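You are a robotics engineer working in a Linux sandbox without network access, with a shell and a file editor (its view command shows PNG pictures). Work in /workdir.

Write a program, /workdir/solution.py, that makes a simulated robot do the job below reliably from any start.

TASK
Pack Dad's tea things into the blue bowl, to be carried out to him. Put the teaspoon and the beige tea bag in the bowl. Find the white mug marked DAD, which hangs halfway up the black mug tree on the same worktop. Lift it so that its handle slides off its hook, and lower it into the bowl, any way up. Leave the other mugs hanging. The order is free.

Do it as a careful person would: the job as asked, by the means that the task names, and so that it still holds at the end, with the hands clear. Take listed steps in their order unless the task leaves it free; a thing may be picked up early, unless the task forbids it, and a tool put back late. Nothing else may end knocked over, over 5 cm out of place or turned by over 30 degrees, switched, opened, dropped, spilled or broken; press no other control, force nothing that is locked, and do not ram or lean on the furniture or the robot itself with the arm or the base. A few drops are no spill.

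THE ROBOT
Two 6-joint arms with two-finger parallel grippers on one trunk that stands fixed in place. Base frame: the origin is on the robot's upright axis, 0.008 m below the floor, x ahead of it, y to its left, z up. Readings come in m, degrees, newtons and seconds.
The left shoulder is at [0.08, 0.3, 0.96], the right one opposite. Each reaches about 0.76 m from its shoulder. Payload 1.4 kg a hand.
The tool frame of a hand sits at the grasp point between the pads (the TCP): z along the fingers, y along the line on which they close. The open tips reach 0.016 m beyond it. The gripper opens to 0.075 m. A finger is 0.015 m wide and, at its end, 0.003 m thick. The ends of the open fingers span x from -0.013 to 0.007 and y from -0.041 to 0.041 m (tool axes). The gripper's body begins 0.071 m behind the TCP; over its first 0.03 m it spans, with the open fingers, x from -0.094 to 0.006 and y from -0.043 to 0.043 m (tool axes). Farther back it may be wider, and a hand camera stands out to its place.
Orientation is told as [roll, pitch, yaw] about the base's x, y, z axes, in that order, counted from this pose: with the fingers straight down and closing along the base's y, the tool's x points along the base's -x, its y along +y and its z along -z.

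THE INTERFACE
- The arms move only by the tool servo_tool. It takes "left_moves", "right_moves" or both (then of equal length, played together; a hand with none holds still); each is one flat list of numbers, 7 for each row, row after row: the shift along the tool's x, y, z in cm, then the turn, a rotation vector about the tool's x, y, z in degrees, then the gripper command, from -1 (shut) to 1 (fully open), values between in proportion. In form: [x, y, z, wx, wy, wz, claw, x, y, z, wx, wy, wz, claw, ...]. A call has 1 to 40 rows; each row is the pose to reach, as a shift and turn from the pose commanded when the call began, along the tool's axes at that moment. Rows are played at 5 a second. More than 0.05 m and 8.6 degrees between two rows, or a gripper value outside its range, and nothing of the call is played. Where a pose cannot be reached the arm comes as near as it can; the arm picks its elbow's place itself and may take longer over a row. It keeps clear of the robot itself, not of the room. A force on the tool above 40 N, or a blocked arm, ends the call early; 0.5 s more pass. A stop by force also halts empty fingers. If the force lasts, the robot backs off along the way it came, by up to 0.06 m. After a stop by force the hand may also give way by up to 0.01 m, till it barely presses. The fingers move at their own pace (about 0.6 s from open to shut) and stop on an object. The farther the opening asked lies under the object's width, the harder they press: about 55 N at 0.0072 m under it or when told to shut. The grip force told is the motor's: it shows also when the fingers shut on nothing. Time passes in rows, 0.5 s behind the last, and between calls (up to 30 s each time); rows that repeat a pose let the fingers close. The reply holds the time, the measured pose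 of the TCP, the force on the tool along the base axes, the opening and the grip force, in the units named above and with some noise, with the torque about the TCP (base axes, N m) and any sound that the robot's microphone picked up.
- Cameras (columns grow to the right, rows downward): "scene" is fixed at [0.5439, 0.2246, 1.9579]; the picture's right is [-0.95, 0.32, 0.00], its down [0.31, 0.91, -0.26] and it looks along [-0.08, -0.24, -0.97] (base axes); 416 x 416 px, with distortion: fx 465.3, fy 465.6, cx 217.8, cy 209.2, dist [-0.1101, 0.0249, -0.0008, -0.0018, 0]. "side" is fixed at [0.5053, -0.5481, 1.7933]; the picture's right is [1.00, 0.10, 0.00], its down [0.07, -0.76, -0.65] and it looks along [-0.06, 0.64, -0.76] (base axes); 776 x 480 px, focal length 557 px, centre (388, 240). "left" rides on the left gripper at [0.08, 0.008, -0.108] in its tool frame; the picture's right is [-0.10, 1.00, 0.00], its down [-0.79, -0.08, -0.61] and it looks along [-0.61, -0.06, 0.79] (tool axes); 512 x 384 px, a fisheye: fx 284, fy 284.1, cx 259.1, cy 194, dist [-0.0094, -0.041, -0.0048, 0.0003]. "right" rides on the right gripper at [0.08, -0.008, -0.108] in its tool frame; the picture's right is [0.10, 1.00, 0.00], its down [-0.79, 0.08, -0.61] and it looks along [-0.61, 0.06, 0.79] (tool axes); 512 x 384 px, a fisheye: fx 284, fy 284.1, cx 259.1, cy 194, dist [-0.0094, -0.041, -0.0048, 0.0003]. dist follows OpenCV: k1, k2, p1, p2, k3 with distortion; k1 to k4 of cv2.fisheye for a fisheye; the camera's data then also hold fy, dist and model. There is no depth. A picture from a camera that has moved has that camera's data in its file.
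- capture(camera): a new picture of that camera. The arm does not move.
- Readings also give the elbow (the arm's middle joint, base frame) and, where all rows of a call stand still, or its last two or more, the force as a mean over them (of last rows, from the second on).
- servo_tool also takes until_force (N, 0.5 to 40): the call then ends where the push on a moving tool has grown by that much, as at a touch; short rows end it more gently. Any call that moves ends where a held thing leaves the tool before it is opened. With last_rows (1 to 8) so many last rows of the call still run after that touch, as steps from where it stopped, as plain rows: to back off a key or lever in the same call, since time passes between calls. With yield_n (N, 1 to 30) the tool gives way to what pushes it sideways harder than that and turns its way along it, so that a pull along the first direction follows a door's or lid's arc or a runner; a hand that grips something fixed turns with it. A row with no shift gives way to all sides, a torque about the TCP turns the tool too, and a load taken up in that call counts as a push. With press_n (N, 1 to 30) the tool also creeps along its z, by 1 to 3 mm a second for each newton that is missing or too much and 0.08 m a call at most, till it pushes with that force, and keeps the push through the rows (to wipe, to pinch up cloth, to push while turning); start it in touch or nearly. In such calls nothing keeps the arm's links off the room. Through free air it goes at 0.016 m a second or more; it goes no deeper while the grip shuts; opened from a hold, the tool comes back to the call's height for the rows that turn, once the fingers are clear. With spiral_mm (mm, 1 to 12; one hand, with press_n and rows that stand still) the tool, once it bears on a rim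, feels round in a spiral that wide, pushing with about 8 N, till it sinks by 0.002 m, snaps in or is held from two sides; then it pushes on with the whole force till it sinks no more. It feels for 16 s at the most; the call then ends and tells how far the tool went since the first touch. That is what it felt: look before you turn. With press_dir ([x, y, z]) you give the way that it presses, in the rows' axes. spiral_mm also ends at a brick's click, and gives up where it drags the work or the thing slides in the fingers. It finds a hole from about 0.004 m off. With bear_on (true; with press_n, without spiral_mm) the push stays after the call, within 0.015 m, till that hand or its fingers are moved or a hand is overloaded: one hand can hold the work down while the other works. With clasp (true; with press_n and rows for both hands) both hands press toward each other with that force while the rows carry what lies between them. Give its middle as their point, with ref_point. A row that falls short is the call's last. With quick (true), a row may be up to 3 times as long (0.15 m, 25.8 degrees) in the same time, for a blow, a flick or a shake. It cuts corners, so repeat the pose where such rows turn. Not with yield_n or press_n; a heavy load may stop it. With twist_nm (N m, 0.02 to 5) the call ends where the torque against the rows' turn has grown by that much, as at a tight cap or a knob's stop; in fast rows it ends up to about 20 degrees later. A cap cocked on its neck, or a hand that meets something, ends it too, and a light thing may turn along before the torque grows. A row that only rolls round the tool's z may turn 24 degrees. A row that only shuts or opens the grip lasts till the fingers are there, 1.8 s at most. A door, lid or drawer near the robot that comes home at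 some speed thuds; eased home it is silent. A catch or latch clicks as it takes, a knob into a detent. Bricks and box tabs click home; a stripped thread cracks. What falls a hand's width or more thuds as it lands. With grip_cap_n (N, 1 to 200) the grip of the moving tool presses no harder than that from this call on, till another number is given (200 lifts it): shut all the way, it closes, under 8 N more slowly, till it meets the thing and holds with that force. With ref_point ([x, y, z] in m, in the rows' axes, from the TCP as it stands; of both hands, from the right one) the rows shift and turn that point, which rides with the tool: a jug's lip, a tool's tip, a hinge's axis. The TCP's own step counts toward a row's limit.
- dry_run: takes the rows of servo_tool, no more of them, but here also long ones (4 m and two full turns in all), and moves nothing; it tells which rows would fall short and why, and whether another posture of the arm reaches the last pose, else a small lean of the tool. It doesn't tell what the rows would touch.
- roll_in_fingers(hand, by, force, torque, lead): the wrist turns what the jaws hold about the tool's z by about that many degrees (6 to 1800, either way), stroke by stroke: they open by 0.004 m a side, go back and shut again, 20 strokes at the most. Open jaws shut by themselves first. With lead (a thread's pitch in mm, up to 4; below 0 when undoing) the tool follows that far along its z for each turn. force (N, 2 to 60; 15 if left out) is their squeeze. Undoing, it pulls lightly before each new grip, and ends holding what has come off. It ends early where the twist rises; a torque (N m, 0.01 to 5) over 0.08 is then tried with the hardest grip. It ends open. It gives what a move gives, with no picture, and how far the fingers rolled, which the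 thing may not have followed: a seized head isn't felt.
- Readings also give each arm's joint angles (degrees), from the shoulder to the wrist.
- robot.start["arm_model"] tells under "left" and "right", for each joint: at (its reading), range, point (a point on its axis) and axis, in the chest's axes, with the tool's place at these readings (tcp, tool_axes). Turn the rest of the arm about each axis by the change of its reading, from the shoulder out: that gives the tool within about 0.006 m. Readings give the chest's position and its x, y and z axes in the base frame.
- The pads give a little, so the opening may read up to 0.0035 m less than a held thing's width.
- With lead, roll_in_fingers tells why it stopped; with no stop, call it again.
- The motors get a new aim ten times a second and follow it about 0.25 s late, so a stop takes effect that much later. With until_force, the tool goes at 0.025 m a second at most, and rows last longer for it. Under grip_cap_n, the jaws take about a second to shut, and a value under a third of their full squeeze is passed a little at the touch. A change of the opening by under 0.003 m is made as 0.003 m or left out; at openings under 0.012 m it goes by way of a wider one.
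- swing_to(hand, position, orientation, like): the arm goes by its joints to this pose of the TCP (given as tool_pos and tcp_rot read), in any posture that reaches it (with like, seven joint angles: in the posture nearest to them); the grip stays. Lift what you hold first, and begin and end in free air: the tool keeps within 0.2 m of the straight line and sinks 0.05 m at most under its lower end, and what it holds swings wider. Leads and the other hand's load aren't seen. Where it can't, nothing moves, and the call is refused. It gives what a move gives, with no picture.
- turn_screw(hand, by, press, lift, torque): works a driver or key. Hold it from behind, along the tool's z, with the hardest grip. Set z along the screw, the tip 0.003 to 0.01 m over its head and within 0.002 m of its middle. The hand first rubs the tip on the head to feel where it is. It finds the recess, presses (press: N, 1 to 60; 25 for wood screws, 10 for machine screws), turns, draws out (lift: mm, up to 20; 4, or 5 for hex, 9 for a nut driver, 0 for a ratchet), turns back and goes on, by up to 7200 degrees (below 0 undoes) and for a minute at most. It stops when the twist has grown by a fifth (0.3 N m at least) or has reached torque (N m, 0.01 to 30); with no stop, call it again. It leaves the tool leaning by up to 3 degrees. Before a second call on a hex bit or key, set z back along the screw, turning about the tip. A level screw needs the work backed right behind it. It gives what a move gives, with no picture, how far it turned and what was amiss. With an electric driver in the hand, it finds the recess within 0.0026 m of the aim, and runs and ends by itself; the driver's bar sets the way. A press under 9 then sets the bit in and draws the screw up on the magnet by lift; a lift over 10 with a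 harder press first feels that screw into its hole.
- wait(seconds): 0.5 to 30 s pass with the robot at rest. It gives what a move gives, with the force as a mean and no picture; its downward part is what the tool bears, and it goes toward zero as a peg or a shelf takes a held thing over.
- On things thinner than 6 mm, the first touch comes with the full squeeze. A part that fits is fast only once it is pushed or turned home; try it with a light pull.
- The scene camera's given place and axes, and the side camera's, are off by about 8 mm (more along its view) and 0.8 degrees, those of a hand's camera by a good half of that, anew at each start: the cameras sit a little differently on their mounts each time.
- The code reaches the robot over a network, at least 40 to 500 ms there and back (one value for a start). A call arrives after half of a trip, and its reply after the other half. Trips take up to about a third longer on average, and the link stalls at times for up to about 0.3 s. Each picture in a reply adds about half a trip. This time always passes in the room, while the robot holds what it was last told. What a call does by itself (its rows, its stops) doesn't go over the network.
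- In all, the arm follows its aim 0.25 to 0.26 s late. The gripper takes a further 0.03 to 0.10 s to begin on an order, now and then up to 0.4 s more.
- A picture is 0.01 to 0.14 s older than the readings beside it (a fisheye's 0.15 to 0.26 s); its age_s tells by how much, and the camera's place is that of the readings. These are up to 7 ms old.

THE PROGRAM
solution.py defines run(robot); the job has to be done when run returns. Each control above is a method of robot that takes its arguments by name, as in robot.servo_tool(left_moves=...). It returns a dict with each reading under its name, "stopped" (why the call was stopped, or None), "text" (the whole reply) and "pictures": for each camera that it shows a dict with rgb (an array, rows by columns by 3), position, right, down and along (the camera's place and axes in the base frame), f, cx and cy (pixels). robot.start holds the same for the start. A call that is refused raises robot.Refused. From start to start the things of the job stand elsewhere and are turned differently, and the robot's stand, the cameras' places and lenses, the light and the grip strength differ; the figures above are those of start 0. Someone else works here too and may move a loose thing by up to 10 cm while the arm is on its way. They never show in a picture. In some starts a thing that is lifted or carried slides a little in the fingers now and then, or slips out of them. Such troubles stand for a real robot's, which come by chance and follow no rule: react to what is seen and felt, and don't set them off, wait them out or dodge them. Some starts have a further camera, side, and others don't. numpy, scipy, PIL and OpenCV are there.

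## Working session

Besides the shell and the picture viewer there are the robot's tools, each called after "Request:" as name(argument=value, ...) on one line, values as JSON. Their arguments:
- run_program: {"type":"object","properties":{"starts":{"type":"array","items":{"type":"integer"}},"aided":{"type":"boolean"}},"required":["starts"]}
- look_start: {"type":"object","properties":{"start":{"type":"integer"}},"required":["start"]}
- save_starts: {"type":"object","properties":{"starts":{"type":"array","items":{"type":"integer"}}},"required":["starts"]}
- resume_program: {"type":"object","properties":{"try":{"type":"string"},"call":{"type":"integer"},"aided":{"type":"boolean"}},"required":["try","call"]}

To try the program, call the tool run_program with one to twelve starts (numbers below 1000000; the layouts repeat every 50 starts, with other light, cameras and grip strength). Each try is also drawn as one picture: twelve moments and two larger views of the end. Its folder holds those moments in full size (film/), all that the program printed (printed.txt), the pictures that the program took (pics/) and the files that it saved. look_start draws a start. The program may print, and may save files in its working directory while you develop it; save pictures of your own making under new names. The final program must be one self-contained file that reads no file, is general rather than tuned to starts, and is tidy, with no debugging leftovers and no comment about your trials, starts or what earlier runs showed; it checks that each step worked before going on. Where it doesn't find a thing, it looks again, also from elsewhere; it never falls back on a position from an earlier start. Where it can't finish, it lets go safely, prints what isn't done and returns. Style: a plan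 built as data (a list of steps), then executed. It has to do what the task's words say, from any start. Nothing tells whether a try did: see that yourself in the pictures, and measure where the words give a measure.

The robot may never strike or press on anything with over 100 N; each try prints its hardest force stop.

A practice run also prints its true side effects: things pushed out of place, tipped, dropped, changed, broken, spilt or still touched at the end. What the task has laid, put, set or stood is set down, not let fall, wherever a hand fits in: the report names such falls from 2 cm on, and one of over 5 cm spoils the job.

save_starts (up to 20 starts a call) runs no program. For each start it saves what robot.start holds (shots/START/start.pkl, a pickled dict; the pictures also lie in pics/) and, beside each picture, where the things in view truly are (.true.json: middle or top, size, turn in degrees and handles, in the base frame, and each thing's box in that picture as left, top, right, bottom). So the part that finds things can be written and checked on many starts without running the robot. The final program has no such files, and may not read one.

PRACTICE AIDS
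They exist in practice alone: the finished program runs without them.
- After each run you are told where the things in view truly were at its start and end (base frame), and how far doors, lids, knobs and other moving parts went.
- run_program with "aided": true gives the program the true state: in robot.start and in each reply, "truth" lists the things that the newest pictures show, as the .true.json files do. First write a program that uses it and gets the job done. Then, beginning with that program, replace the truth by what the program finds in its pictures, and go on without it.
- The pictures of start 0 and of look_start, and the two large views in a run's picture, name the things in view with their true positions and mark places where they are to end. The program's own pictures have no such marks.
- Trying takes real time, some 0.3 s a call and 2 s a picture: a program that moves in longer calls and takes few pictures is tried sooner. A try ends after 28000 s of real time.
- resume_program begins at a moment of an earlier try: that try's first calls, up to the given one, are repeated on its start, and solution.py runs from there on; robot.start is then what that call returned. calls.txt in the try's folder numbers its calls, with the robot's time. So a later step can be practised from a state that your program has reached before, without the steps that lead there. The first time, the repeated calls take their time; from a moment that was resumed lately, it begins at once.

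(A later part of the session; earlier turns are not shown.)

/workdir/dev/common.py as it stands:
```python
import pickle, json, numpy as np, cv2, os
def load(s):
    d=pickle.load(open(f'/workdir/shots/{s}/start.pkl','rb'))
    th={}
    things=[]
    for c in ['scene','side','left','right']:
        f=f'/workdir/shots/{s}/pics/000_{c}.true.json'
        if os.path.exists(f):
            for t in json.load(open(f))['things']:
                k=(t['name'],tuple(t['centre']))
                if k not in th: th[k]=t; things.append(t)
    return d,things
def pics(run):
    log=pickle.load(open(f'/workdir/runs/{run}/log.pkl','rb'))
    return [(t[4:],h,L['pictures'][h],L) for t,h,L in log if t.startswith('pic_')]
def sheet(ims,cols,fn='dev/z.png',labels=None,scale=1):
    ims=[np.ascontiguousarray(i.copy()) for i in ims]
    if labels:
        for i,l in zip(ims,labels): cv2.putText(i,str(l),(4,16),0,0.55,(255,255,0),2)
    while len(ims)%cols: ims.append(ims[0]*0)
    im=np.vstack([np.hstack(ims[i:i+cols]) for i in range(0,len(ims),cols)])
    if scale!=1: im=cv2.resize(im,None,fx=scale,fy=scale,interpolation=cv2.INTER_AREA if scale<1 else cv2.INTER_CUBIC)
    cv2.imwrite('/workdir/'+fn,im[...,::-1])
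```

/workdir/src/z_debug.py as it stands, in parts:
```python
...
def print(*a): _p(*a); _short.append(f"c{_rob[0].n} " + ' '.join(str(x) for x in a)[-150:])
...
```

```bash
cd /workdir && cat src/g_arm.py src/z_debug.py dev/lib.py dev/sub.py dev/ov.py; ls runs | tail -12; ls runs/015_start10
```

```text
# ------------------------------------------------------------------------------------ motion

STIFFNESS = np.radians([80, 80, 80, 10, 10, 10])            # N m for each degree that a joint trails
FRICTION = np.array([0.17, 0.55, 0.5, 0.3, 0.3, 0.22])      # degrees that a moving joint trails


class Arm:
    """Moves one arm to true poses, making up for its joints' errors, friction and sag."""

    def __init__(self, robot, world, side):
        self.robot, self.world, self.side = robot, world, side
        self.aim = world.reading[side]
        self.opening = FULL_OPENING
        self.sense = np.zeros(6)                # which way each joint last went
        self.friction, self.bias = FRICTION, np.zeros(6)
        self.weight, self.weight_at = 0.0, np.zeros(3)

    def tool(self):
        return self.world.tool(self.side)

    def as_read(self, tool):
        """What the joints would read with the tool truly at this pose."""
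        play = twist(self.world.part(self.side + " play"))
        return joints_for(self.side, tool @ inv(play)) - self.world.part(self.side)

    def sag(self, q):
        """By how much each joint gives way under a load of one newton."""
        tools = links(self.side, q[:, None] + 0.01 * np.eye(7, 6, -1))[-1]
        heights = place(tools, self.weight_at[None])[..., 0, 2]
        return (heights[:, 1:] - heights[:, :1]) / np.radians(0.01) / STIFFNESS

    def send(self, aims, **options):
        for part in np.array_split(aims, len(aims) // 31 + 1):
            moves = untwist(inv(self.aim) @ part) * (100, 100, 100, 1, 1, 1)
            rows = np.c_[moves, np.full(len(part), 2 * self.opening / FULL_OPENING - 1)]
            try:
                reply = self.robot.servo_tool(**{f"{self.side}_moves": rows.ravel().tolist()}, **options)
            except self.robot.Refused as refusal:
                raise Setback(f"the move was refused: {refusal}") from None
            self.world.note(reply)
            self.aim = self.world.reading[self.side] if reply["stopped"] else part[-1]
            if reply["stopped"]:
                raise Setback(reply["stopped"])

    def follow(self, tools, weight=None):
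        """Go on from the first pose through the others, a row each, and take up or shed weight."""
        q = self.as_read(tools)
        senses = [self.sense]
        for turn in np.diff(q, axis=0):
            senses.append(np.clip(senses[-1] + turn / 0.1, -1, 1))
        weights = np.linspace(self.weight, self.weight if weight is None else weight, len(q))
        self.sense, self.weight = senses[-1], weights[-1]
        aims = [self.aim]
        for aim in links(self.side, q + self.bias + senses * self.friction + weights[:, None] * self.sag(q))[-1][1:]:
            distance, angle = apart(aims[-1], aim)
            aims.extend(between(aims[-1], aim, 2 + int(max(distance / 0.045, angle / 8)))[1:])
        self.send(np.array(aims[1:] + aims[-1:]))
        if apart(self.tool(), tools[-1])[0] > 0.035:
            raise Setback("the hand is held up")

    def play(self, path, step):
        """Go along a dense path, easing in and out."""
        distance, angle = apart(path[:-1], path[1:])
        run = np.r_[0, np.cumsum(np.maximum(distance / step, angle / 4.5) + 1e-9)]
        s = np.linspace(0, 1, int(1.5 * run[-1]) + 2)
        chosen = np.searchsorted(run, (s - 0.5 * np.sin(2 * np.pi * s) / (2 * np.pi)) * run[-1])
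        self.follow(path[np.minimum(chosen, len(path) - 1)])

    def travel(self, goal, stop_short=0.0):
        """Go through free air to a pose, or to a point of the way that much before it."""
        carried = [HAND_BALLS, finger_balls(max(self.opening, self.world.width[self.side]))]
        load = self.world.borne_by(self.side)
        carried += [balls(place(inv(self.tool()) @ self.world.pose(name), SKIN[name]), 0) for name in load]
        tools = links(self.side, choose_route(self.world, self.side, goal, np.vstack(carried)))[-1]
        tools = tools[:1 + np.argmax(apart(tools, tools[-1])[0] < stop_short + 1e-6)]
        if len(tools) > 1:
            self.play(tools, 0.022 if load else 0.032)

    def glide(self, goal, step=0.012, within=0.015):
        """Go straight to a pose, and learn from each miss until the tool is within that distance."""
        for _ in range(6):
            self.play(between(self.tool(), goal, 60), step)
            miss = self.as_read(goal) - self.as_read(self.tool())
            self.bias = np.clip(self.bias + 0.5 * miss, -2.5, 2.5)
            self.friction = np.clip(self.friction + 0.3 * miss * self.sense, FRICTION / 2, 4 * FRICTION)
            if apart(self.tool(), goal)[0] < within:
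                return
        if apart(self.tool(), goal)[0] > within + 0.005:
            raise Setback("the hand does not get to its place")

    def lower(self, goal, doubt, push=0.005):
        """Step down until the tool stays push behind, or is doubt under the goal; tell how far over it that is."""
        step = 0.003
        gap = self.tool()[2, 3] - goal[2, 3]
        for height in np.arange(gap - step, -doubt - push - step, -step):
            self.follow(along(Z, (height + step, height)) @ goal)
            before, gap = gap, self.tool()[2, 3] - goal[2, 3]
            if before - gap < step / 2 and gap - height > (push if height < -push else 0.012):
                break
        return gap

    def bear(self, weight):
        """Take up or shed a load's weight without moving."""
        if weight != self.weight:
            self.bias = np.zeros(6)
            self.follow(np.array([self.tool()] * 8), weight)

    def jaws(self, opening, force=200):
        self.opening = opening
        self.send(np.array([self.aim] * (4 if opening else 8)), grip_cap_n=force)




# ---- debugging wrapper
import pickle, traceback, time
np.set_printoptions(precision=3, suppress=True, linewidth=200)
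_run = run; _SKIP = ()
class _Rec:
    def __init__(s, r): s.r = r; s.start = r.start; s.Refused = r.Refused; s.log = []; s.truth = None; s.n = 0
    def __getattr__(s, k):
        def f(**kw):
            L = getattr(s.r, k)(**kw); s.log.append((k, kw, L)); s.n += 1
            if k == 'capture': s.truth = L.get('truth')
            if L.get('stopped'): _p('   STOP', L['stopped'])
            if 'sound' in L['text'] or 'heard' in L['text']: print([l for l in L['text'].split('\n') if 'sound' in l or 'heard' in l])
            return L
        return f
_ims = []
def _overlay(w, view):
    im = np.ascontiguousarray((np.clip(view.image, 0, 1.1) ** .7 / 1.07 * 255).astype('uint8'))
    for n in w.anchor:
        pose = inv(w.eye(view)) @ w.pose(n); o, s = w.outliner(view, n)(pose)
        for q in view.pixels(place(pose, o[s, 0]))[::2]: cv2.circle(im, tuple(int(round(c)) for c in q), 1, (255, 0, 0), -1)
    return cv2.resize(im, (512, 384))
def _wrap(cls, name, after=None, before=None):
    f = getattr(cls, name)
    def g(self, *a, **k):
        if before: before(self, *a, **k)
        r = f(self, *a, **k)
        if after: after(self, r, *a, **k)
        return r
    g.__name__ = name; setattr(cls, name, g)
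_tr = []
_om = View.match
def _m(self, *a, **k):
    r = _om(self, *a, **k); self.lastm = r; return r
View.match = _m
_wrap(World, 'track', lambda w, r, v, n: v.lastm.share > .2 and _tr.append(f"{n.replace('tea','').strip()}{ {True:'+',False:'X',None:'.'}[r]}{v.lastm.support:.2f}/{v.lastm.share:.1f}"))
_out = []; _short = []
def _p(*a): _out.append(' '.join(str(x) for x in a))
_print = print
def print(*a): _p(*a); _short.append(f"c{_rob[0].n} " + ' '.join(str(x) for x in a)[-150:])
_rob = []
def _st(j, r, v, wanted):
    w = j.world; s = ''; e0 = 0
    for n, k in (('bowl', 'cereal bowl'), ('tea bag',) * 2, ('teaspoon',) * 2, ('mug',) * 2):
        T = [t for t in getattr(j.robot, 'truth', None) or [] if t['name'] == k]
        if T and n in w.anchor:
            p = place(w.pose(n), np.array({'bowl': (0, 0, .0305), 'mug': (.0185, 0, .046)}.get(n, (0, 0, .0035))))[0]
            e = min((p - t['centre'] for t in T), key=length); s += f" {n[-4:]}{(e*1000).round().astype(int).tolist()}".replace(', ', ',')
    _p(f"  pic{len(_ims)} c{j.robot.n} {v.camera}", *_tr, '|', s, f'dad {j.likeness[:2].round(2)}' if len(w.hooks) == 5 else ''); _tr.clear()
    im = _overlay(w, v); cv2.putText(im, f'{len(_ims)} c{j.robot.n}', (4, 378), 0, .6, (255, 255, 0), 2); _ims.append(im)
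    _states[j.robot.n] = dict(eye=w.eye(v), poses={n: w.pose(n) for n in [*w.anchor, *SIDES]}, bearer=dict(w.bearer), width=dict(w.width), mount=dict(w.mount))
_states = {}
_wrap(Job, 'study', _st)
def _snd(a, r, aims, *k):
    L = a.robot.log[-1][2]; h = a.side
    _p(f"     c{a.robot.n} {h[0]} n{len(aims)} at {origin(a.tool())-Z*a.world.height()} miss {((origin(aims[-1])-origin(a.tool()))*1000).round().astype(int)} {apart(aims[-1],a.tool())[1]:.1f} b {a.bias[1:4].round(1)} F {np.round(L[h+'_wrist_force']).astype(int)} w {L[h+'_width']} g {L[h+'_gripper_force']:.0f}")
_wrap(Arm, 'follow', _snd)
_wrap(Arm, 'jaws', lambda a, r, *k: _snd(a, r, [a.tool()]))
_wrap(Arm, 'lower', lambda a, r, *k, **kw: _info.append(f'gap{r*1000:.0f}'))
_info = []
def _bh(j):
    j._c = j.contents
def _bh2(j, r):
    if r and j._c is not None: _info.append(f"chg{np.mean(np.abs(j._c - j.contents).max(1) > 0.1):.2f}")
_wrap(Job, 'bowl_has_more', _bh2, _bh)
def _act(f):
    def g(j, n):
        if n in _SKIP: return
        _p('>', f.__name__, n); r = f(j, n)
        if f.__name__ == 'take': _info.append(f"{n[-3:]}:{j.arm.side[0]} t{np.degrees(np.arccos(-j.grip.at[2,2])):.0f} l{np.degrees(np.arcsin(j.grip.at[2,1])):.0f} s{apart(j.gripped, j.grip.at @ j.grip.hold)[1]:.0f} w{j.world.width[j.arm.side]*1000:.0f}")
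        if f.__name__ == 'read_mugs': _info.append(f"dad{j.likeness[:2].round(2)}")
        return r
    return g
PLAN = [s._replace(actions=[(k, _act(f)) for k, f in s.actions]) for s in PLAN]
def run(robot):
    rec = _Rec(robot); _rob[:] = [rec]
    try: _run(rec)
    except Exception: _p(traceback.format_exc()); _short.append(traceback.format_exc()[-700:])
    finally:
        pickle.dump((robot.start, rec.log), open('log.pkl', 'wb')); pickle.dump(_states, open('states.pkl', 'wb')); open('detail.txt', 'w').write('\n'.join(_out) + '\n')
        ims = _ims + [np.zeros((384, 512, 3), 'uint8')] * (-len(_ims) % 12)
        for k in range(0, len(ims), 12): cv2.imwrite(f'ov{k//12}.jpg', np.vstack([np.hstack(ims[i:i + 4]) for i in range(k, k + 12, 4)])[..., ::-1])
        _print('\n'.join(_short + [' '.join(_info)]))
import sys,glob,time,pickle,os
sys.path.insert(0,'/workdir/dev')
from common import *
exec(''.join(open(f).read() for f in sorted(glob.glob('/workdir/src/[a-y]_*.py'))))
np.set_printoptions(precision=4,suppress=True,linewidth=200)
def overlay(w,view,names=None,z=2):
    im=(np.clip(view.image,0,1.1)**.7/1.07*255).astype('uint8'); im=cv2.resize(im,None,fx=z,fy=z,interpolation=cv2.INTER_CUBIC)
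    for n in names or list(w.anchor):
        pose=inv(w.eye(view))@w.pose(n); o,s=w.outliner(view,n)(pose)
        for q in view.pixels(place(pose,o[s,0])): cv2.circle(im,tuple(int(round(z*c+(z-1)/2)) for c in q),1,(255,0,0),-1)
    return im
def get(T,n): return next((t for t in T if t['name']==n),None)
def yaw(P): return np.degrees(np.arctan2(P[1,0],P[0,0]))
def truth_world(s):
    st,T=load(s); w=World(st); v=w.view('scene',st['pictures']['scene']); anyw=lambda P:np.ones(P.shape[:-2],bool)
    w.search(v,'bowl',[np.eye(4)],np.array([.55,0]),.4,anyw); b=origin(w.pose('bowl'))
    def al(P):
        c=np.einsum('...ji,...j->...i',P[...,:3,:3],b-origin(P)); return (c[...,0]>.03)&(c[...,0]<.25)&(c[...,1]<-.03)&(c[...,1]>-.45)
    w.search(v,'room',about(Z,np.arange(-60,61,3.)),b+[-.05,.15,0],.3,al)
    tb=get(T,'cereal bowl'); z=tb['foot_top_z'][0]; R=shift(np.r_[(tb['centre']-b)[:2],z-b[2]])@w.pose('room'); w.x[:]=0; w.x[w.slot['worktop'][2]]=z-NOMINAL_WORKTOP; tiny=spread(1e-3,.1)
    w.put('room',R,tiny)
    for n,k in(('bowl','cereal bowl'),('tea bag',)*2,('teaspoon',)*2):
        t=get(T,k); w.put(n,shift([*t['centre'][:2],z])@about(Z,t['yaw']*(n!='bowl')),tiny)
    m=[t for t in T if t['name']=='mug' and abs(t['centre'][2]-z-.191)<.01 and abs(t['yaw'])>100][0]
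    M=shift(m['centre'])@about(Z,m['yaw'])@shift((-.0185,0,-.046)); w.put('mug',M,tiny); w.put('tree',M@inv(HOOKS[0]),tiny); w.hooks.pop(0)
    return w
def desc(side,T):
    z=T[:3,2]; return f"{side[0].upper()} tilt {np.degrees(np.arccos(-z[2])):3.0f} lean {np.degrees(np.arcsin(T[2,1])):3.0f} q {joints_for(side,T).round().astype(int).tolist()}"
import glob
def sub(k,a,b):
    f=glob.glob(f'/workdir/src/{k}_*.py')[0]; s=open(f).read(); assert s.count(a)>=1,(f,a); open(f,'w').write(s.replace(a,b))
def between(k,a,b,new):
    f=glob.glob(f'/workdir/src/{k}_*.py')[0]; s=open(f).read(); i=s.index(a); j=s.index(b,i+1) if b else len(s); open(f,'w').write(s[:i]+new+s[j:])
import sys,cv2,numpy as np
# ov.py RUN pic numbers -> dev/z.jpg
ims=[];run=None
for a in sys.argv[1:]:
    if 'start' in a: run=a; continue
    n=int(a); s=cv2.imread(f'/workdir/runs/{run}/ov{n//12}.jpg'); r,c=divmod(n%12,4); ims.append(s[r*384:r*384+384,c*512:c*512+512])
k=min(len(ims),3 if len(ims)!=4 else 2)
while len(ims)%k: ims.append(ims[0]*0)
cv2.imwrite('/workdir/dev/z.jpg',np.vstack([np.hstack(ims[i:i+k]) for i in range(0,len(ims),k)]))
013_start1
013_start2
013_start3
014_start1
015_start1
015_start10
015_start17
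015_start2
015_start22
015_start38
015_start43
015_start7
calls.txt
detail.txt
film
film.png
log.pkl
ov0.jpg
ov1.jpg
ov2.jpg
ov3.jpg
ov4.jpg
pics
printed.txt
solution.py
states.pkl
```

```bash
cd /workdir && grep -n -A40 "> set_down teaspoon" runs/015_start10/detail.txt | head -70 | cut -c1-200
```

```text
80:> set_down teaspoon
81-  pic23 c68 scene bowl+0.83/1.0 tree+0.80/0.6 room+0.98/0.7 |  bowl[5,-12,2]  bag[5,-12,11] poon[-4,-12,3] dad [0.46 0.  ]
82-     c70 r n31 at [0.541 0.085 0.107] miss [-1  1  1] 0.6 b [ 0.2 -0.7  0.4] F [1 0 2] w 0.0059 g 29
83-  pic24 c71 right bowl+0.76/0.9 tree+0.47/0.6 room.0.31/0.4 spoon.0.35/0.3 |  bowl[5,-12,2]  bag[4,-12,10] poon[5,-15,3] dad [0.46 0.  ]
84-     c72 r n2 at [0.542 0.086 0.102] miss [-3  0  6] 0.7 b [ 0.2 -0.7  0.4] F [5 4 0] w 0.0059 g 30
85-     c73 r n2 at [0.539 0.086 0.109] miss [ 0  0 -1] 0.3 b [-0.3 -0.2  0. ] F [5 4 1] w 0.0059 g 29
86-     c74 r n9 at [0.538 0.086 0.063] miss [1 0 5] 0.6 b [-0.2 -0.3  0.2] F [ 0 -1  2] w 0.0059 g 29
87-     c75 r n2 at [0.539 0.085 0.071] miss [ 0  1 -3] 0.3 b [-0.3 -0.5  0.3] F [ 0  0 -3] w 0.0059 g 29
88-  pic25 c76 right bowlX0.20/0.9 tree+0.43/0.4 room+0.71/0.3 |  bowl[5,-12,1]  bag[4,-12,9] poon[4,-16,3] dad [0.46 0.  ]
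89-Trying to put the teaspoon in the bowl: the bowl has moved
90-     c77 r n1 at [0.537 0.086 0.07 ] miss [0 0 0] 0.0 b [-0.3 -0.3 -0. ] F [ 0  1 -2] w 0.0059 g 29
91-     c78 r n8 at [0.517 0.068 0.113] miss [2 0 0] 0.2 b [-0.3 -0.3 -0. ] F [4 4 1] w 0.0059 g 29
92:> set_down teaspoon
93-  pic26 c79 scene bowl+0.93/0.7 tree+0.81/0.6 room+0.98/0.7 spoon+0.73/0.4 |  bowl[5,-12,1]  bag[4,-12,9] poon[2,-15,2] dad [0.46 0.  ]
94-     c80 r n4 at [0.542 0.084 0.107] miss [0 1 1] 0.4 b [-0.  -0.6  0.1] F [-6 -4 -3] w 0.0059 g 29
95-  pic27 c81 right bowl+0.74/0.9 tree+0.43/0.6 room.0.33/0.4 spoon.0.38/0.4 |  bowl[5,-13,1]  bag[4,-12,9] poon[3,-16,1] dad [0.46 0.  ]
96-     c82 r n2 at [0.543 0.086 0.107] miss [-2 -1  1] 0.3 b [-0.  -0.6  0.1] F [4 4 1] w 0.0059 g 30
97-     c83 r n9 at [0.541 0.086 0.07 ] miss [ 0 -1 -2] 0.1 b [-0.2 -0.6  0.3] F [1 0 2] w 0.0059 g 29
98-  pic28 c84 right bowlX0.21/0.9 tree+0.41/0.4 room+0.71/0.3 |  bowl[5,-13,1]  bag[4,-12,9] poon[1,-14,1] dad [0.46 0.  ]
99-Trying to put the teaspoon in the bowl: the bowl has moved
100-     c85 r n1 at [0.542 0.086 0.07 ] miss [0 0 0] 0.0 b [-0.2 -0.3  0. ] F [1 1 1] w 0.0059 g 29
101-     c86 r n8 at [0.521 0.066 0.113] miss [2 2 1] 0.5 b [-0.2 -0.3  0. ] F [4 3 0] w 0.0059 g 30
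102:> set_down teaspoon
103-  pic29 c87 scene bowl+0.95/0.7 tree+0.81/0.6 room+0.98/0.7 spoon.0.45/0.4 |  bowl[5,-13,1]  bag[4,-12,9] poon[3,-16,4] dad [0.46 0.  ]
104-     c88 r n3 at [0.54  0.085 0.11 ] miss [ 1  0 -2] 0.5 b [ 0.  -0.5 -0.1] F [-6 -7 -4] w 0.0059 g 29
105-  pic30 c89 right bowl+0.76/0.9 tree+0.44/0.6 room.0.33/0.3 spoon.0.46/0.2 |  bowl[5,-13,1]  bag[4,-13,9] poon[3,-15,1] dad [0.46 0.  ]
106-     c90 r n2 at [0.542 0.085 0.111] miss [ 0  0 -3] 0.3 b [ 0.  -0.5 -0.1] F [-4 -4 -2] w 0.0059 g 30
107-     c91 r n10 at [0.542 0.087 0.071] miss [-1 -2 -3] 0.6 b [ 0.  -0.3 -0.3] F [1 0 3] w 0.0059 g 30
108-     c92 r n2 at [0.542 0.084 0.067] miss [0 1 1] 0.3 b [ 0.  -0.2 -0.1] F [0 0 0] w 0.0059 g 30
109-  pic31 c93 right bowlX0.22/0.9 tree+0.43/0.3 room+0.73/0.3 |  bowl[5,-13,0]  bag[4,-13,8] poon[1,-15,1] dad [0.46 0.  ]
110-Trying to put the teaspoon in the bowl: the bowl has moved
111-     c94 r n1 at [0.539 0.086 0.068] miss [0 0 0] 0.0 b [ 0.  -0.2 -0.2] F [0 0 1] w 0.0059 g 29
112-     c95 r n8 at [0.522 0.067 0.109] miss [-1  1  2] 0.2 b [ 0.  -0.2 -0.2] F [4 4 1] w 0.0059 g 30
113:> set_down teaspoon
114-  pic32 c96 scene bowl+0.93/0.7 tree+0.80/0.6 room+0.98/0.7 spoon.0.55/0.4 |  bowl[5,-13,0]  bag[4,-13,8] poon[3,-17,2] dad [0.46 0.  ]
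115-     c97 r n3 at [0.54  0.084 0.107] miss [2 1 1] 0.3 b [-0.1 -0.3  0.1] F [-6 -5 -2] w 0.0059 g 29
116-  pic33 c98 right bowl+0.75/0.9 tree+0.43/0.6 room.0.34/0.4 spoon.0.31/0.4 |  bowl[5,-13,0]  bag[4,-13,8] poon[2,-16,1] dad [0.46 0.  ]
117-     c99 r n2 at [0.542 0.085 0.109] miss [ 0  0 -1] 0.2 b [-0.1 -0.3  0.1] F [-1 -1  0] w 0.0059 g 29
118-     c100 r n9 at [0.54  0.085 0.068] miss [1 0 0] 0.4 b [-0.  -0.3  0.1] F [-1 -1  2] w 0.0059 g 29
119-  pic34 c101 right bowlX0.21/0.9 tree+0.43/0.3 room+0.69/0.3 |  bowl[5,-13,0]  bag[4,-13,8] poon[1,-15,0] dad [0.46 0.  ]
120-Trying to put the teaspoon in the bowl: the bowl has moved
121-     c102 r n1 at [0.539 0.084 0.068] miss [0 0 0] 0.0 b [ 0.1 -0.4  0. ] F [0 0 1] w 0.0059 g 30
122-     c103 r n8 at [0.521 0.067 0.111] miss [0 0 0] 0.1 b [ 0.1 -0.4  0. ] F [2 2 0] w 0.0059 g 30
123:> set_down teaspoon
124-  pic35 c104 scene bowl+0.95/0.7 tree+0.80/0.6 room+0.98/0.7 spoon.0.45/0.4 |  bowl[5,-13,-1]  bag[4,-13,8] poon[3,-17,2] dad [0.46 0.  ]
125-     c105 r n3 at [0.541 0.084 0.105] miss [1 1 3] 0.6 b [ 0.1 -0.5  0.1] F [-5 -4 -3] w 0.0059 g 29
126-  pic36 c106 right bowl+0.73/0.9 tree+0.43/0.6 room.0.35/0.4 spoon.0.48/0.3 |  bowl[5,-13,-1]  bag[4,-13,7] poon[3,-15,0] dad [0.46 0.  ]
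127-     c107 r n2 at [0.543 0.085 0.107] miss [-1  0  1] 0.2 b [ 0.1 -0.5  0.1] F [2 2 0] w 0.0059 g 30
128-     c108 r n9 at [0.542 0.085 0.07 ] miss [ 0  0 -2] 0.1 b [ 0.  -0.5  0.3] F [0 0 1] w 0.0059 g 29
129-  pic37 c109 right bowlX0.22/0.9 tree+0.43/0.4 room+0.73/0.3 |  bowl[5,-13,-1]  bag[4,-13,7] poon[2,-16,0] dad [0.46 0.  ]
130-Trying to put the teaspoon in the bowl: the bowl has moved
131-     c110 r n1 at [0.541 0.086 0.07 ] miss [0 0 0] 0.0 b [ 0.  -0.4  0.1] F [-1  0  2] w 0.0059 g 29
132-     c111 r n8 at [0.522 0.069 0.112] miss [ 1 -1  2] 0.3 b [ 0.  -0.4  0.1] F [4 3 0] w 0.0059 g 30
133-     c113 r n37 at [ 0.563 -0.151  0.065] miss [-1  0  1] 0.4 b [-0.1 -0.3 -0. ] F [0 0 2] w 0.0057 g 29
134-     c114 r n2 at [ 0.56  -0.152  0.064] miss [3 1 1] 0.7 b [-0.1 -0.3 -0. ] F [10  6  4] w 0.0057 g 29
135-     c115 r n8 at [ 0.571 -0.156  0.029] miss [5 0 3] 1.2 b [ 0.  -0.4 -0.2] F [-6 -1  0] w 0.0057 g 29
136-     c116 r n2 at [ 0.571 -0.156  0.021] miss [5 0 5] 1.3 b [ 0.1 -0.8 -0.6] F [-8 -3 -1] w 0.0057 g 30
137-     c117 r n2 at [ 0.571 -0.156  0.021] miss [5 0 1] 1.3 b [ 0.1 -0.8 -0.6] F [-2  0  1] w 0.0057 g 29
138-     c118 r n2 at [ 0.571 -0.156  0.021] miss [ 4  0 -1] 1.1 b [ 0.1 -0.8 -0.6] F [2 3 4] w 0.0057 g 29
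139-     c119 r n2 at [ 0.571 -0.156  0.021] miss [ 4  0 -4] 1.1 b [ 0.1 -0.8 -0.6] F [4 4 6] w 0.0057 g 30
140-     c120 r n2 at [ 0.579 -0.153  0.019] miss [-3 -2 -5] 1.1 b [ 0.1 -0.8 -0.6] F [2 2 2] w 0.0059 g 29
141-     c121 r n2 at [ 0.581 -0.154  0.015] miss [-6 -2 -4] 1.5 b [ 0.1 -0.8 -0.6] F [4 2 2] w 0.0059 g 30
142-     c122 r n2 at [ 0.582 -0.154  0.014] miss [-7 -2 -6] 1.7 b [ 0.1 -0.8 -0.6] F [2 2 2] w 0.0059 g 30
143-     c123 r n1 at [ 0.583 -0.152  0.014] miss [0 0 0] 0.0 b [ 0.1 -0.8 -0.6] F [-2  1  1] w 0.0237 g 0
144-     c124 r n10 at [ 0.565 -0.145  0.083] miss [-3  0 -3] 0.8 b [ 0.1 -0.8 -0.6] F [ 0 -1 -4] w 0.0237 g 0
145-> read_mugs mug
146-     c126 r n37 at [0.613 0.117 0.204] miss [ 0 -1 -1] 0.6 b [ 0.1 -0.5 -0.4] F [-7 -6 -2] w 0.075 g 0
147-  pic38 c127 right tree+0.42/0.8 room.1.00/0.2 |  bowl[5,-13,-1]  bag[4,-13,7] poon[-6,-17,-1] dad [0.81 0.  ]
148-> locate mug
149-     c128 r n28 at [ 0.265 -0.246  0.217] miss [ 1  1 -7] 1.6 b [ 0.1 -0.5 -0.4] F [0 0 3] w 0.075 g 0
```

```bash
cd /workdir && grep -n "bowlX" runs/015_start{1,22}/detail.txt | cut -c1-160; python3 dev/ov.py 015_start10 24 25 27 28
```

```text
runs/015_start1/detail.txt:134:  pic37 c115 left bowlX0.34/0.9 tree+0.49/0.5 room+1.00/0.3 mug+0.71/0.3 |  bowl[0,9,0]  bag[6,7,6] poon[6,11,5] mug[-2,8,1] 
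runs/015_start22/detail.txt:133:  pic39 c110 left bowlX0.30/0.9 room+0.94/0.3 mug+0.56/0.3 |  bowl[-5,3,1]  bag[-6,3,28] poon[9,8,17] mug[-15,-1,0] 
```

View /workdir/dev/z.jpg

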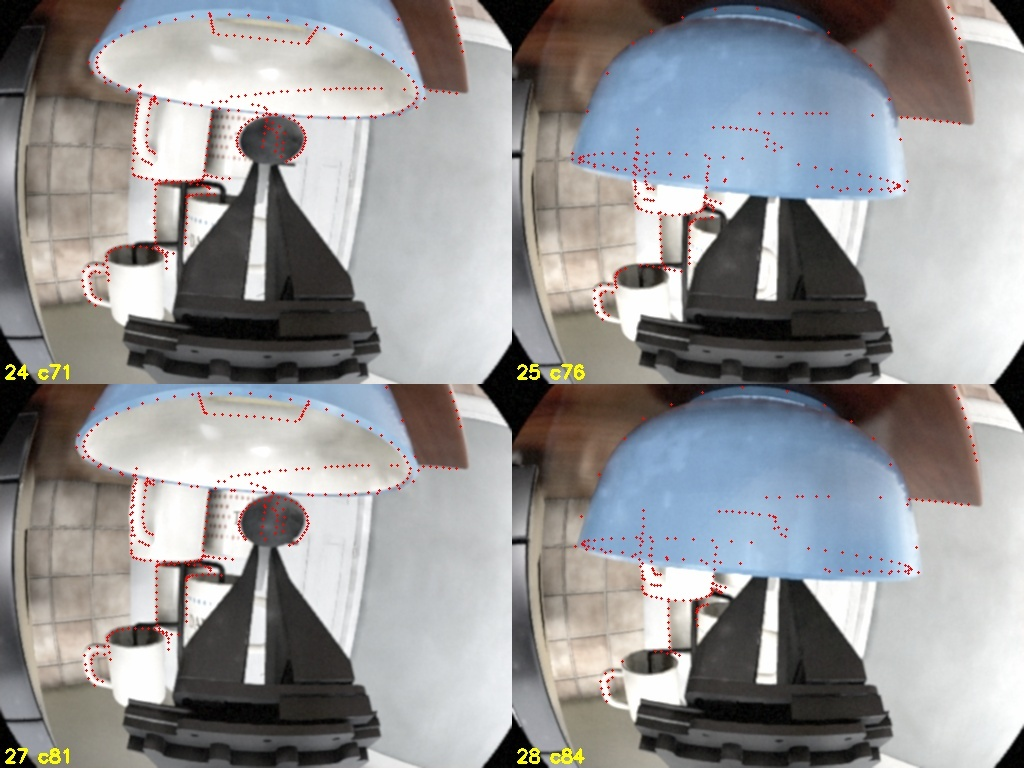

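```bash
cd /workdir && cat > dev/fin.py <<'E'
import sys,pickle,glob,numpy as np,cv2
np.set_printoptions(precision=0,suppress=True,linewidth=200)
for d in sorted(sum([glob.glob(f'/workdir/runs/{a}*') for a in sys.argv[1:]],[])):
    st,log=pickle.load(open(d+'/log.pkl','rb')); print(d[-11:]); last=None
    for i,(k,kw,L) in enumerate(log):
        T=L.get('truth')
        if k!='capture' or not T: continue
        b=[t for t in T if t['name']=='cereal bowl']
        if not b: continue
        c=np.r_[b[0]['centre'][:2],b[0]['foot_top_z'][0]]; s=''
        for t in T:
            e=(np.array(t['centre'])-c)*1000
            if t['name'] in('teaspoon','tea bag','mug') and np.hypot(*e[:2])<75 and e[2]<120 and kw['camera']=='scene':
                s+=f" {t['name'][-4:]} {e} yaw{t.get('yaw',0):.0f} z{(np.array(t['foot_top_z'])-c[2])*1000}"
        if s and s!=last: print('  c',i+1,s); last=s
E
python3 dev/fin.py 015 | cut -c1-220; python3 - <<'E'
import pickle
st,log=pickle.load(open('/workdir/runs/015_start2/log.pkl','rb'))
for t in log[-1][2]['truth']:
    if t['name'] in('teaspoon','mug','cereal bowl'): print(t)
E
ls runs/015_start2/film
```

```text
/015_start1
  c 42   bag [-7.  2. 14.] yaw165 z[ 7. 20.]
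  c 92  poon [-18.  18.  41.] yaw-19 z[ 7. 75.]  bag [-8.  2. 14.] yaw165 z[ 7. 21.]
  c 139  poon [-23.  16.  41.] yaw-17 z[ 7. 75.]  bag [-14.   7.  17.] yaw160 z[ 7. 26.] mug [  1. -11.  74.] yaw177 z[ -1. 149.]
015_start10
  c 39   bag [ 0.  0. 10.] yaw-45 z[ 7. 14.]
  c 79  poon [-19.  10. 108.] yaw-132 z[ 74. 141.]  bag [ 0.  0. 10.] yaw-45 z[ 7. 14.]
  c 87  poon [-15.   8. 106.] yaw-134 z[ 74. 139.]  bag [ 0.  0. 10.] yaw-45 z[ 7. 14.]
  c 96  poon [-14.  11. 103.] yaw-134 z[ 70. 136.]  bag [ 0.  0. 10.] yaw-45 z[ 7. 14.]
  c 104  poon [-16.  10. 104.] yaw-134 z[ 72. 137.]  bag [ 0.  0. 10.] yaw-45 z[ 7. 14.]
  c 129   bag [ 0.  0. 10.] yaw-45 z[ 7. 14.]
  c 168   bag [ 0.  0. 10.] yaw-45 z[ 7. 14.] mug [-9.  2. 65.] yaw172 z[ 13. 117.]
015_start17
  c 40   bag [ 1. -1. 10.] yaw73 z[ 7. 14.]
  c 117  poon [  7. -29.  45.] yaw104 z[14. 77.]  bag [ 1. -1. 10.] yaw73 z[ 7. 14.]
  c 155  poon [ 19. -20.  42.] yaw104 z[ 7. 77.]  bag [ 0. -2. 10.] yaw74 z[ 7. 14.] mug [-20.  -6.  86.] yaw178 z[  6. 165.]
/015_start2
  c 41   bag [ 0.  0. 10.] yaw-164 z[ 7. 14.]
  c 77  poon [-21.  13.  41.] yaw-54 z[ 8. 75.]  bag [ 0.  2. 10.] yaw-164 z[ 7. 14.]
  c 117  poon [-6. 18. 40.] yaw-76 z[ 8. 71.]  bag [ 0.  2. 10.] yaw-165 z[ 7. 14.] mug [ 14.   3. 100.] yaw168 z[ 23. 178.]
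015_start22
  c 40   bag [ 1.  0. 11.] yaw-92 z[ 7. 14.]
  c 83  poon [  9. -16.  40.] yaw111 z[ 7. 73.]  bag [ 0. -1. 11.] yaw-90 z[ 7. 14.]
  c 113  poon [  9. -16.  40.] yaw111 z[ 7. 73.]  bag [ 0. -1. 11.] yaw-89 z[ 7. 14.]
  c 133  poon [ 11. -16.  41.] yaw112 z[ 8. 73.]  bag [ 1. -1. 10.] yaw-86 z[ 7. 14.] mug [-19.  16.  75.] yaw-146 z[  9. 141.]
015_start38
  c 41   bag [ 0. -1. 10.] yaw-107 z[ 7. 14.]
  c 78  poon [-24.  22.  46.] yaw-32 z[14. 78.]  bag [ 0. -1. 10.] yaw-107 z[ 7. 14.]
  c 116  poon [-11.  28.  43.] yaw-33 z[ 8. 79.]  bag [ 0.  0. 10.] yaw-105 z[ 6. 14.] mug [-18. -40.  78.] yaw-78 z[  6. 151.]
015_start43
  c 34   bag [ 1.  0. 10.] yaw-179 z[ 7. 14.]
  c 147  poon [16. 31. 46.] yaw-120 z[14. 79.]  bag [ 1.  0. 10.] yaw-179 z[ 7. 14.]
  c 190  poon [20. 33. 47.] yaw-123 z[13. 81.]  bag [ 1.  0. 10.] yaw-179 z[ 7. 14.] mug [-30. -18.  97.] yaw148 z[ 15. 180.]
/015_start7
  c 42   bag [-1.  0. 11.] yaw-119 z[ 7. 14.]
  c 76  poon [10. 25. 45.] yaw-105 z[14. 75.]  bag [-1.  0. 11.] yaw-119 z[ 7. 14.]
  c 120  poon [40. -6. 48.] yaw-139 z[10. 85.]  bag [ 1.  1. 11.] yaw-120 z[ 7. 14.] mug [ -9. -15.  87.] yaw156 z[  6. 168.]
{'name': 'teaspoon', 'centre': [0.541, -0.099, 0.949], 'size': [0.128, 0.022, 0.007], 'yaw': -76.0, 'tilt': 26, 'foot_top_z': [0.917, 0.98]}
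{'name': 'cereal bowl', 'centre': [0.547, -0.117, 0.939], 'size': [0.15, 0.146, 0.061], 'yaw': 86.0, 'tilt': 0, 'foot_top_z': [0.909, 0.97]}
{'name': 'mug', 'centre': [0.561, -0.114, 1.009], 'size': [0.117, 0.078, 0.092], 'yaw': 168.0, 'tilt': 109, 'foot_top_z': [0.932, 1.087], 'handles': [[0.536, -0.112, 1.054]]}
00_0s.png
01_20s.png
02_37s.png
03_56s.png
04_77s.png
05_91s.png
06_120s.png
07_151s.png
08_173s.png
09_204s.png
10_249s.png
11_252s.png
```

```bash
cd /workdir && python3 - <<'E'
import cv2,numpy as np
im=cv2.imread('runs/015_start2/film.png'); print(im.shape)
ims=[]
for s in (1,2,7,17,22,38,43,10):
    im=cv2.imread(f'runs/015_start{s}/film.png'); ims.append(im)
cv2.imwrite('dev/z.jpg',cv2.resize(ims[1],None,fx=.7,fy=.7))
E
```

```text
(1000, 1280, 3)
```

View /workdir/dev/z.jpg

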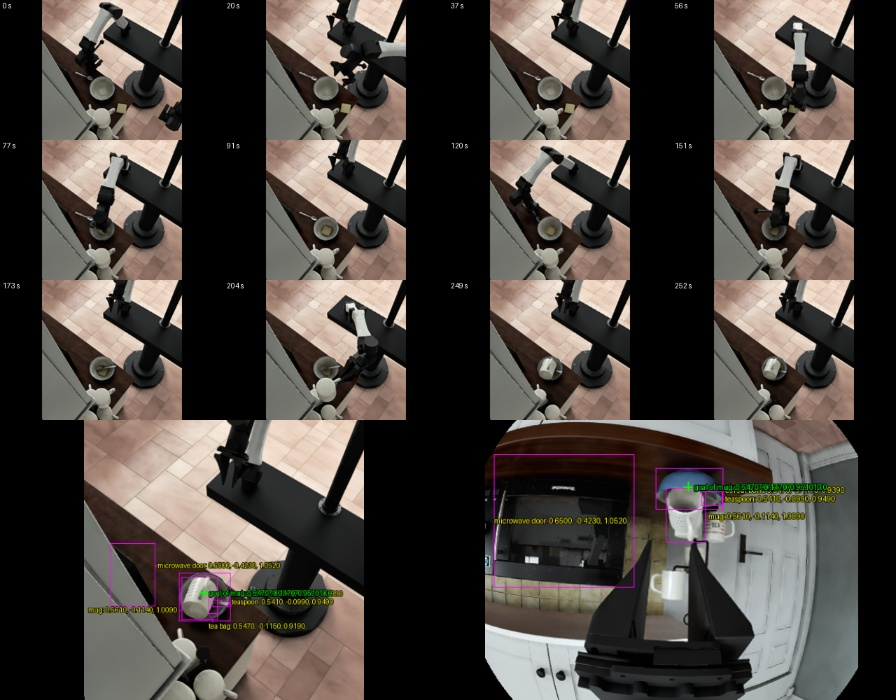

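```bash
cd /workdir && cat > dev/ends.py <<'E'
# ends.py RUNPREFIX.. : crops of the last film frame + last hand pic around the bowl
import sys,glob,pickle,cv2,numpy as np
ims=[]
for d in sorted(sum([glob.glob(f'/workdir/runs/{a}*') for a in sys.argv[1:]],[])):
    f=cv2.imread(d+'/film.png'); big=f[600:,:640]
    g=(big[...,1].astype(int)-big[...,0]>100)&(big[...,1].astype(int)-big[...,2]>100)
    ys,xs=np.nonzero(g); last=cv2.imread(sorted(glob.glob(d+'/film/*.png'))[-1]); H,W=last.shape[:2]
    k=400/H; x0=(640-W*k)/2
    cx,cy=((xs.min()+6-x0)/k,np.median(ys[xs<xs.min()+3])/k) if len(xs) else (W/2,H/2)
    r=50; c=cv2.getRectSubPix(last,(2*r,2*r),(float(cx),float(cy))); c=cv2.resize(c,(300,300),interpolation=cv2.INTER_CUBIC)
    c=(255*(c/255.)**.7).astype('uint8'); cv2.putText(c,d.split('/')[-1],(3,14),0,.5,(0,255,255),1); ims.append(c)
while len(ims)%4: ims.append(ims[0]*0)
cv2.imwrite('/workdir/dev/z.jpg',np.vstack([np.hstack(ims[i:i+4]) for i in range(0,len(ims),4)]))
E
python3 dev/ends.py 015
```

```text
(no output)
```

View /workdir/dev/z.jpg

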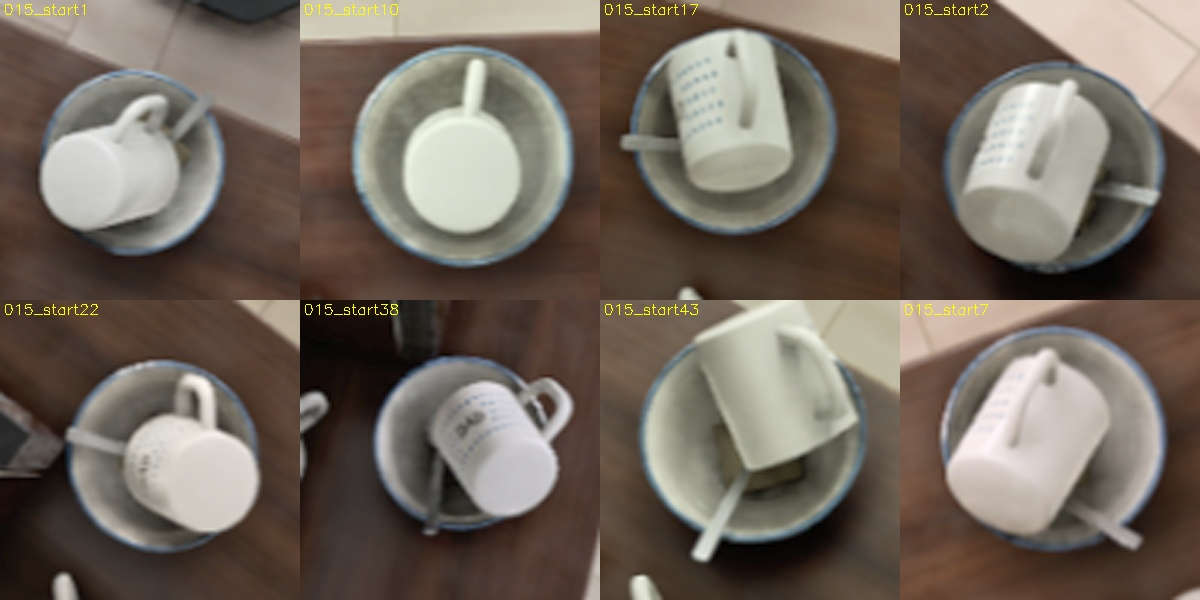

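```bash
cd /workdir && grep -n -A22 "> take tea bag" runs/015_start43/detail.txt | head -40 | cut -c1-200; cat runs/015_start43/printed.txt | cut -c1-300; cat dev/lg.py; cat dev/u3.py; cat par dev/par 2>/dev/null
```

```text
29:> take tea bag
30-     c26 l n1 at [0.495 0.086 0.016] miss [0 0 0] 0.0 b [-0.  -0.1 -0.1] F [1 0 5] w 0.0466 g 5
31-     c27 l n8 at [0.485 0.096 0.06 ] miss [0 1 3] 0.2 b [-0.  -0.1 -0.1] F [ 0  0 -3] w 0.0466 g 5
32-  pic9 c28 left bowl+0.79/0.4 tree+0.63/0.3 room.0.48/0.4 spoon.0.45/0.4 |  bowl[4,17,0]  bag[3,11,-1] poon[6,20,0] dad [0. 0.]
33-> set_down tea bag
34-  pic10 c29 scene bowl+0.86/0.9 room+0.93/0.7 spoon+0.89/1.0 |  bowl[4,17,0]  bag[3,11,-1] poon[6,20,0] dad [0. 0.]
35-   STOP stopped in row 15 (left hand): the held thing left the tool; the commanded pose is now the measured one
36-Trying to put the tea bag in the bowl: stopped in row 15 (left hand): the held thing left the tool; the commanded pose is now the measured one
37-     c31 l n1 at [0.553 0.018 0.11 ] miss [0 0 0] 0.0 b [-0.1 -0.3  0.2] F [ 2 -1  3] w 0.0 g 0
38-     c32 l n1 at [0.553 0.018 0.112] miss [0 0 0] 0.0 b [-0.1 -0.3  0.2] F [-5  4 -3] w 0.075 g 0
39-> locate tea bag
40-     c33 l n20 at [0.264 0.246 0.203] miss [ 2 -1  1] 0.1 b [-0.1 -0.3  0.2] F [ 0 -1  2] w 0.075 g 0
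41-  pic11 c34 scene bowl+0.91/0.9 room+0.99/0.9 spoon+0.96/1.0 |  bowl[4,18,-1] poon[6,20,0] dad [0. 0.]
42-  pic12 c35 side bowl+0.97/1.0 tree+0.86/1.0 room+0.98/0.7 spoon+1.00/1.0 |  bowl[3,16,-1] poon[5,18,0] dad [0. 0.]
43-  pic13 c36 left bowl+0.88/1.0 tree+0.76/0.8 room+0.92/1.0 spoonX0.23/0.6 |  bowl[3,16,-1] poon[4,19,0] dad [0. 0.]
44-  pic14 c37 right bowl+0.93/1.0 tree+0.84/0.7 room+0.99/1.0 spoon+0.89/1.0 |  bowl[4,18,-1] poon[6,22,0] dad [0. 0.]
45-  pic15 c38 scene bowl+0.91/1.0 room+0.98/0.8 spoon+0.89/1.0 |  bowl[4,18,-1] poon[6,22,0] dad [0. 0.]
46-> confirm tea bag
47-  pic16 c39 scene bowl+0.90/1.0 room+0.98/0.8 spoon+1.00/1.0 |  bowl[4,18,-1]  bag[3,18,7] poon[6,22,0] dad [0. 0.]
48-Trying to put the tea bag in the bowl: the tea bag does not show in the bowl
49-     c40 l n1 at [0.264 0.248 0.2  ] miss [0 0 0] 0.0 b [-0.1 -0.3  0.2] F [ 0 -2  2] w 0.075 g 0
50-> locate tea bag
51-  pic17 c41 scene bowl+0.90/1.0 room+0.98/0.8 spoon+0.96/1.0 |  bowl[4,18,-1] poon[6,21,0] dad [0. 0.]
c30 Trying to put the tea bag in the bowl: stopped in row 15 (left hand): the held thing left the tool; the commanded pose is now the measured one
c39 Trying to put the tea bag in the bowl: the tea bag does not show in the bowl
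c53 Trying to put the tea bag in the bowl: the tea bag is not to be seen
c71 Trying to put the tea bag in the bowl: the tea bag is not to be seen
c86 Trying to put the tea bag in the bowl: the tea bag is not to be seen
c102 Trying to put the tea bag in the bowl: the tea bag is not to be seen
c191 Not done: put the tea bag in the bowl
gap-2 bag:l t34 l-0 s0 w47 chg0.63 gap-3 oon:r t45 l0 s0 w21 chg0.28 dad[0.85 0.36] mug:r t91 l1 s0 w10 gap25 chg0.91
import pickle,sys,numpy as np
st,log=pickle.load(open(f'/workdir/runs/{sys.argv[1]}/log.pkl','rb'))
for a in sys.argv[2:]:
    k,kw,L=log[int(a)-1]; print(a,k,{x:(np.round(np.reshape(y,(-1,7))[-1],1) if 'moves' in x else y) for x,y in kw.items()}); print('\n'.join(l for l in L['text'].split('\n') if not l.startswith(('chest','left_' if 'right_moves' in kw else 'right_'))))
from lib import *
name=sys.argv[1]
for s in sys.argv[2:]:
    w=truth_world(int(s)); t=time.time()
    try: side,g=choose_grip(w,name,[])
    except Setback as e: print(s,e); continue
    P,c=choose_placing(w,side,name,g.hold,g.width); Q=inv(w.pose('bowl'))@P@g.hold
    print(s,side[0],f"w{g.width*1000:.0f} t{np.degrees(np.arccos(-g.at[2,2])):.0f} l{np.degrees(np.arcsin(g.at[2,1])):.0f} s{apart(w.pose(name),g.at@g.hold)[1]:.0f} room{joint_room(joints_for(side,g.at)):.0f} crowd{crowding(w,side,g.at[None],g.opening,(name,'worktop'))[0]:.1f} | yaw{yaw(Q):.0f} pitch{np.degrees(np.arcsin(-Q[2,0])):.0f} roll{np.degrees(np.arcsin(Q[2,1])):.0f} z{Q[2,3]*1000:.0f} {time.time()-t:.0f}s",flush=True)
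#!/bin/bash
export OMP_NUM_THREADS=1 OPENBLAS_NUM_THREADS=1
(python3 "$@" $(seq 0 2 49) > /tmp/a.txt &  python3 "$@" $(seq 1 2 49) > /tmp/b.txt; wait); sort -n /tmp/a.txt /tmp/b.txt
```

```bash
cd /workdir && grep -n -A9 "> take teaspoon" runs/015_start17/detail.txt | head -50 | cut -c1-200; grep -l "STOP" runs/*/detail.txt; grep -h "STOP" runs/*/detail.txt | cut -c1-200
```

```text
63:> take teaspoon
64-     c55 l n1 at [0.572 0.028 0.019] miss [0 0 0] 0.0 b [-0.4  0.3 -0.2] F [-4  2  0] w 0.0209 g 31
65-     c56 l n8 at [0.556 0.043 0.066] miss [ 5 -1 -1] 0.8 b [-0.4  0.3 -0.2] F [ 4 -2 -1] w 0.0209 g 30
66-     c57 l n2 at [0.558 0.042 0.064] miss [3 0 0] 0.6 b [-0.1  0.2 -0.7] F [-2  0  0] w 0.0209 g 30
67-  pic18 c58 left bowl+0.75/0.4 spoonX0.00/0.6 |  bowl[-4,7,2]  bag[-5,8,11] poon[-4,8,18] dad [0.57 0.  ]
68-> set_down teaspoon
69-  pic19 c59 scene bowl+0.91/0.6 tree+0.86/0.6 room+1.00/0.8 spoon.0.00/0.3 |  bowl[-4,7,2]  bag[-5,8,11] poon[-4,8,18] dad [0.57 0.  ]
70-   STOP stopped in row 9 (left hand): the held thing left the tool; the commanded pose is now the measured one
71-Trying to put the teaspoon in the bowl: stopped in row 9 (left hand): the held thing left the tool; the commanded pose is now the measured one
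72-     c61 l n1 at [0.51  0.077 0.127] miss [0 0 0] 0.0 b [ 0.1 -0.  -0.9] F [0 0 0] w 0.0 g 5
--
95:> take teaspoon
96-     c82 l n1 at [0.509 0.031 0.016] miss [0 0 0] 0.0 b [ 0.  -0.2 -0.1] F [ 1 -2  1] w 0.0058 g 32
97-   STOP stopped in row 7 (left hand): the held thing left the tool; the commanded pose is now the measured one
98-Trying to put the teaspoon in the bowl: stopped in row 7 (left hand): the held thing left the tool; the commanded pose is now the measured one
99-     c84 l n1 at [0.496 0.032 0.064] miss [0 0 0] 0.0 b [ 0.  -0.2 -0.1] F [1 0 0] w 0.0004 g 0
100-     c85 l n1 at [0.496 0.032 0.064] miss [0 0 0] 0.0 b [ 0.  -0.2 -0.1] F [ 0  0 -1] w 0.0263 g 0
101-     c86 l n9 at [0.475 0.031 0.118] miss [-2  0  1] 0.2 b [ 0.  -0.2 -0.1] F [-4  4 -3] w 0.0263 g 0
102-> locate teaspoon
103-     c87 l n21 at [0.263 0.246 0.201] miss [ 2 -1 -3] 0.7 b [ 0.  -0.4  0.2] F [1 0 3] w 0.0263 g 0
104-  pic24 c88 scene bowl+0.96/1.0 tree+0.86/0.6 room+1.00/0.9 |  bowl[-5,7,2]  bag[-5,9,11] poon[-4,7,2] dad [0.57 0.  ]
--
120:> take teaspoon
121-     c103 l n1 at [0.479 0.032 0.017] miss [0 0 0] 0.0 b [ 0.  -0.2  0.1] F [-5  3 -1] w 0.0209 g 31
122-     c104 l n8 at [0.468 0.03  0.063] miss [0 1 2] 0.2 b [ 0.  -0.2  0.1] F [0 2 0] w 0.0209 g 31
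123-  pic28 c105 left bowl+0.83/0.8 tree+0.54/0.3 room+0.83/0.6 spoon+0.94/0.7 |  bowl[-5,8,1]  bag[-5,9,10] poon[-2,7,3] dad [0.57 0.  ]
124-> set_down teaspoon
125-  pic29 c106 scene bowl+0.93/1.0 tree+0.88/0.6 room+0.97/0.8 spoon+1.00/0.4 |  bowl[-5,8,2]  bag[-5,9,10] poon[-3,7,4] dad [0.57 0.  ]
126-     c108 l n31 at [0.511 0.18  0.106] miss [0 0 0] 0.8 b [ 0.1 -0.7  0.4] F [-5 -1 -3] w 0.0209 g 31
127-  pic30 c109 left bowl+0.76/1.0 tree.0.74/0.2 room.0.72/0.2 spoon+0.89/0.7 |  bowl[-5,8,1]  bag[-5,9,10] poon[-5,9,6] dad [0.57 0.  ]
128-     c110 l n3 at [0.514 0.171 0.104] miss [ 0 -1  1] 0.8 b [ 0.1 -0.7  0.4] F [6 1 2] w 0.0209 g 30
129-     c111 l n9 at [0.515 0.17  0.065] miss [-1  0 -1] 0.2 b [ 0.2 -0.8  0.5] F [6 0 2] w 0.0209 g 31
runs/015_start17/detail.txt
runs/015_start43/detail.txt
   STOP stopped in row 9 (left hand): the held thing left the tool; the commanded pose is now the measured one
   STOP stopped in row 7 (left hand): the held thing left the tool; the commanded pose is now the measured one
   STOP stopped in row 15 (left hand): the held thing left the tool; the commanded pose is now the measured one
```

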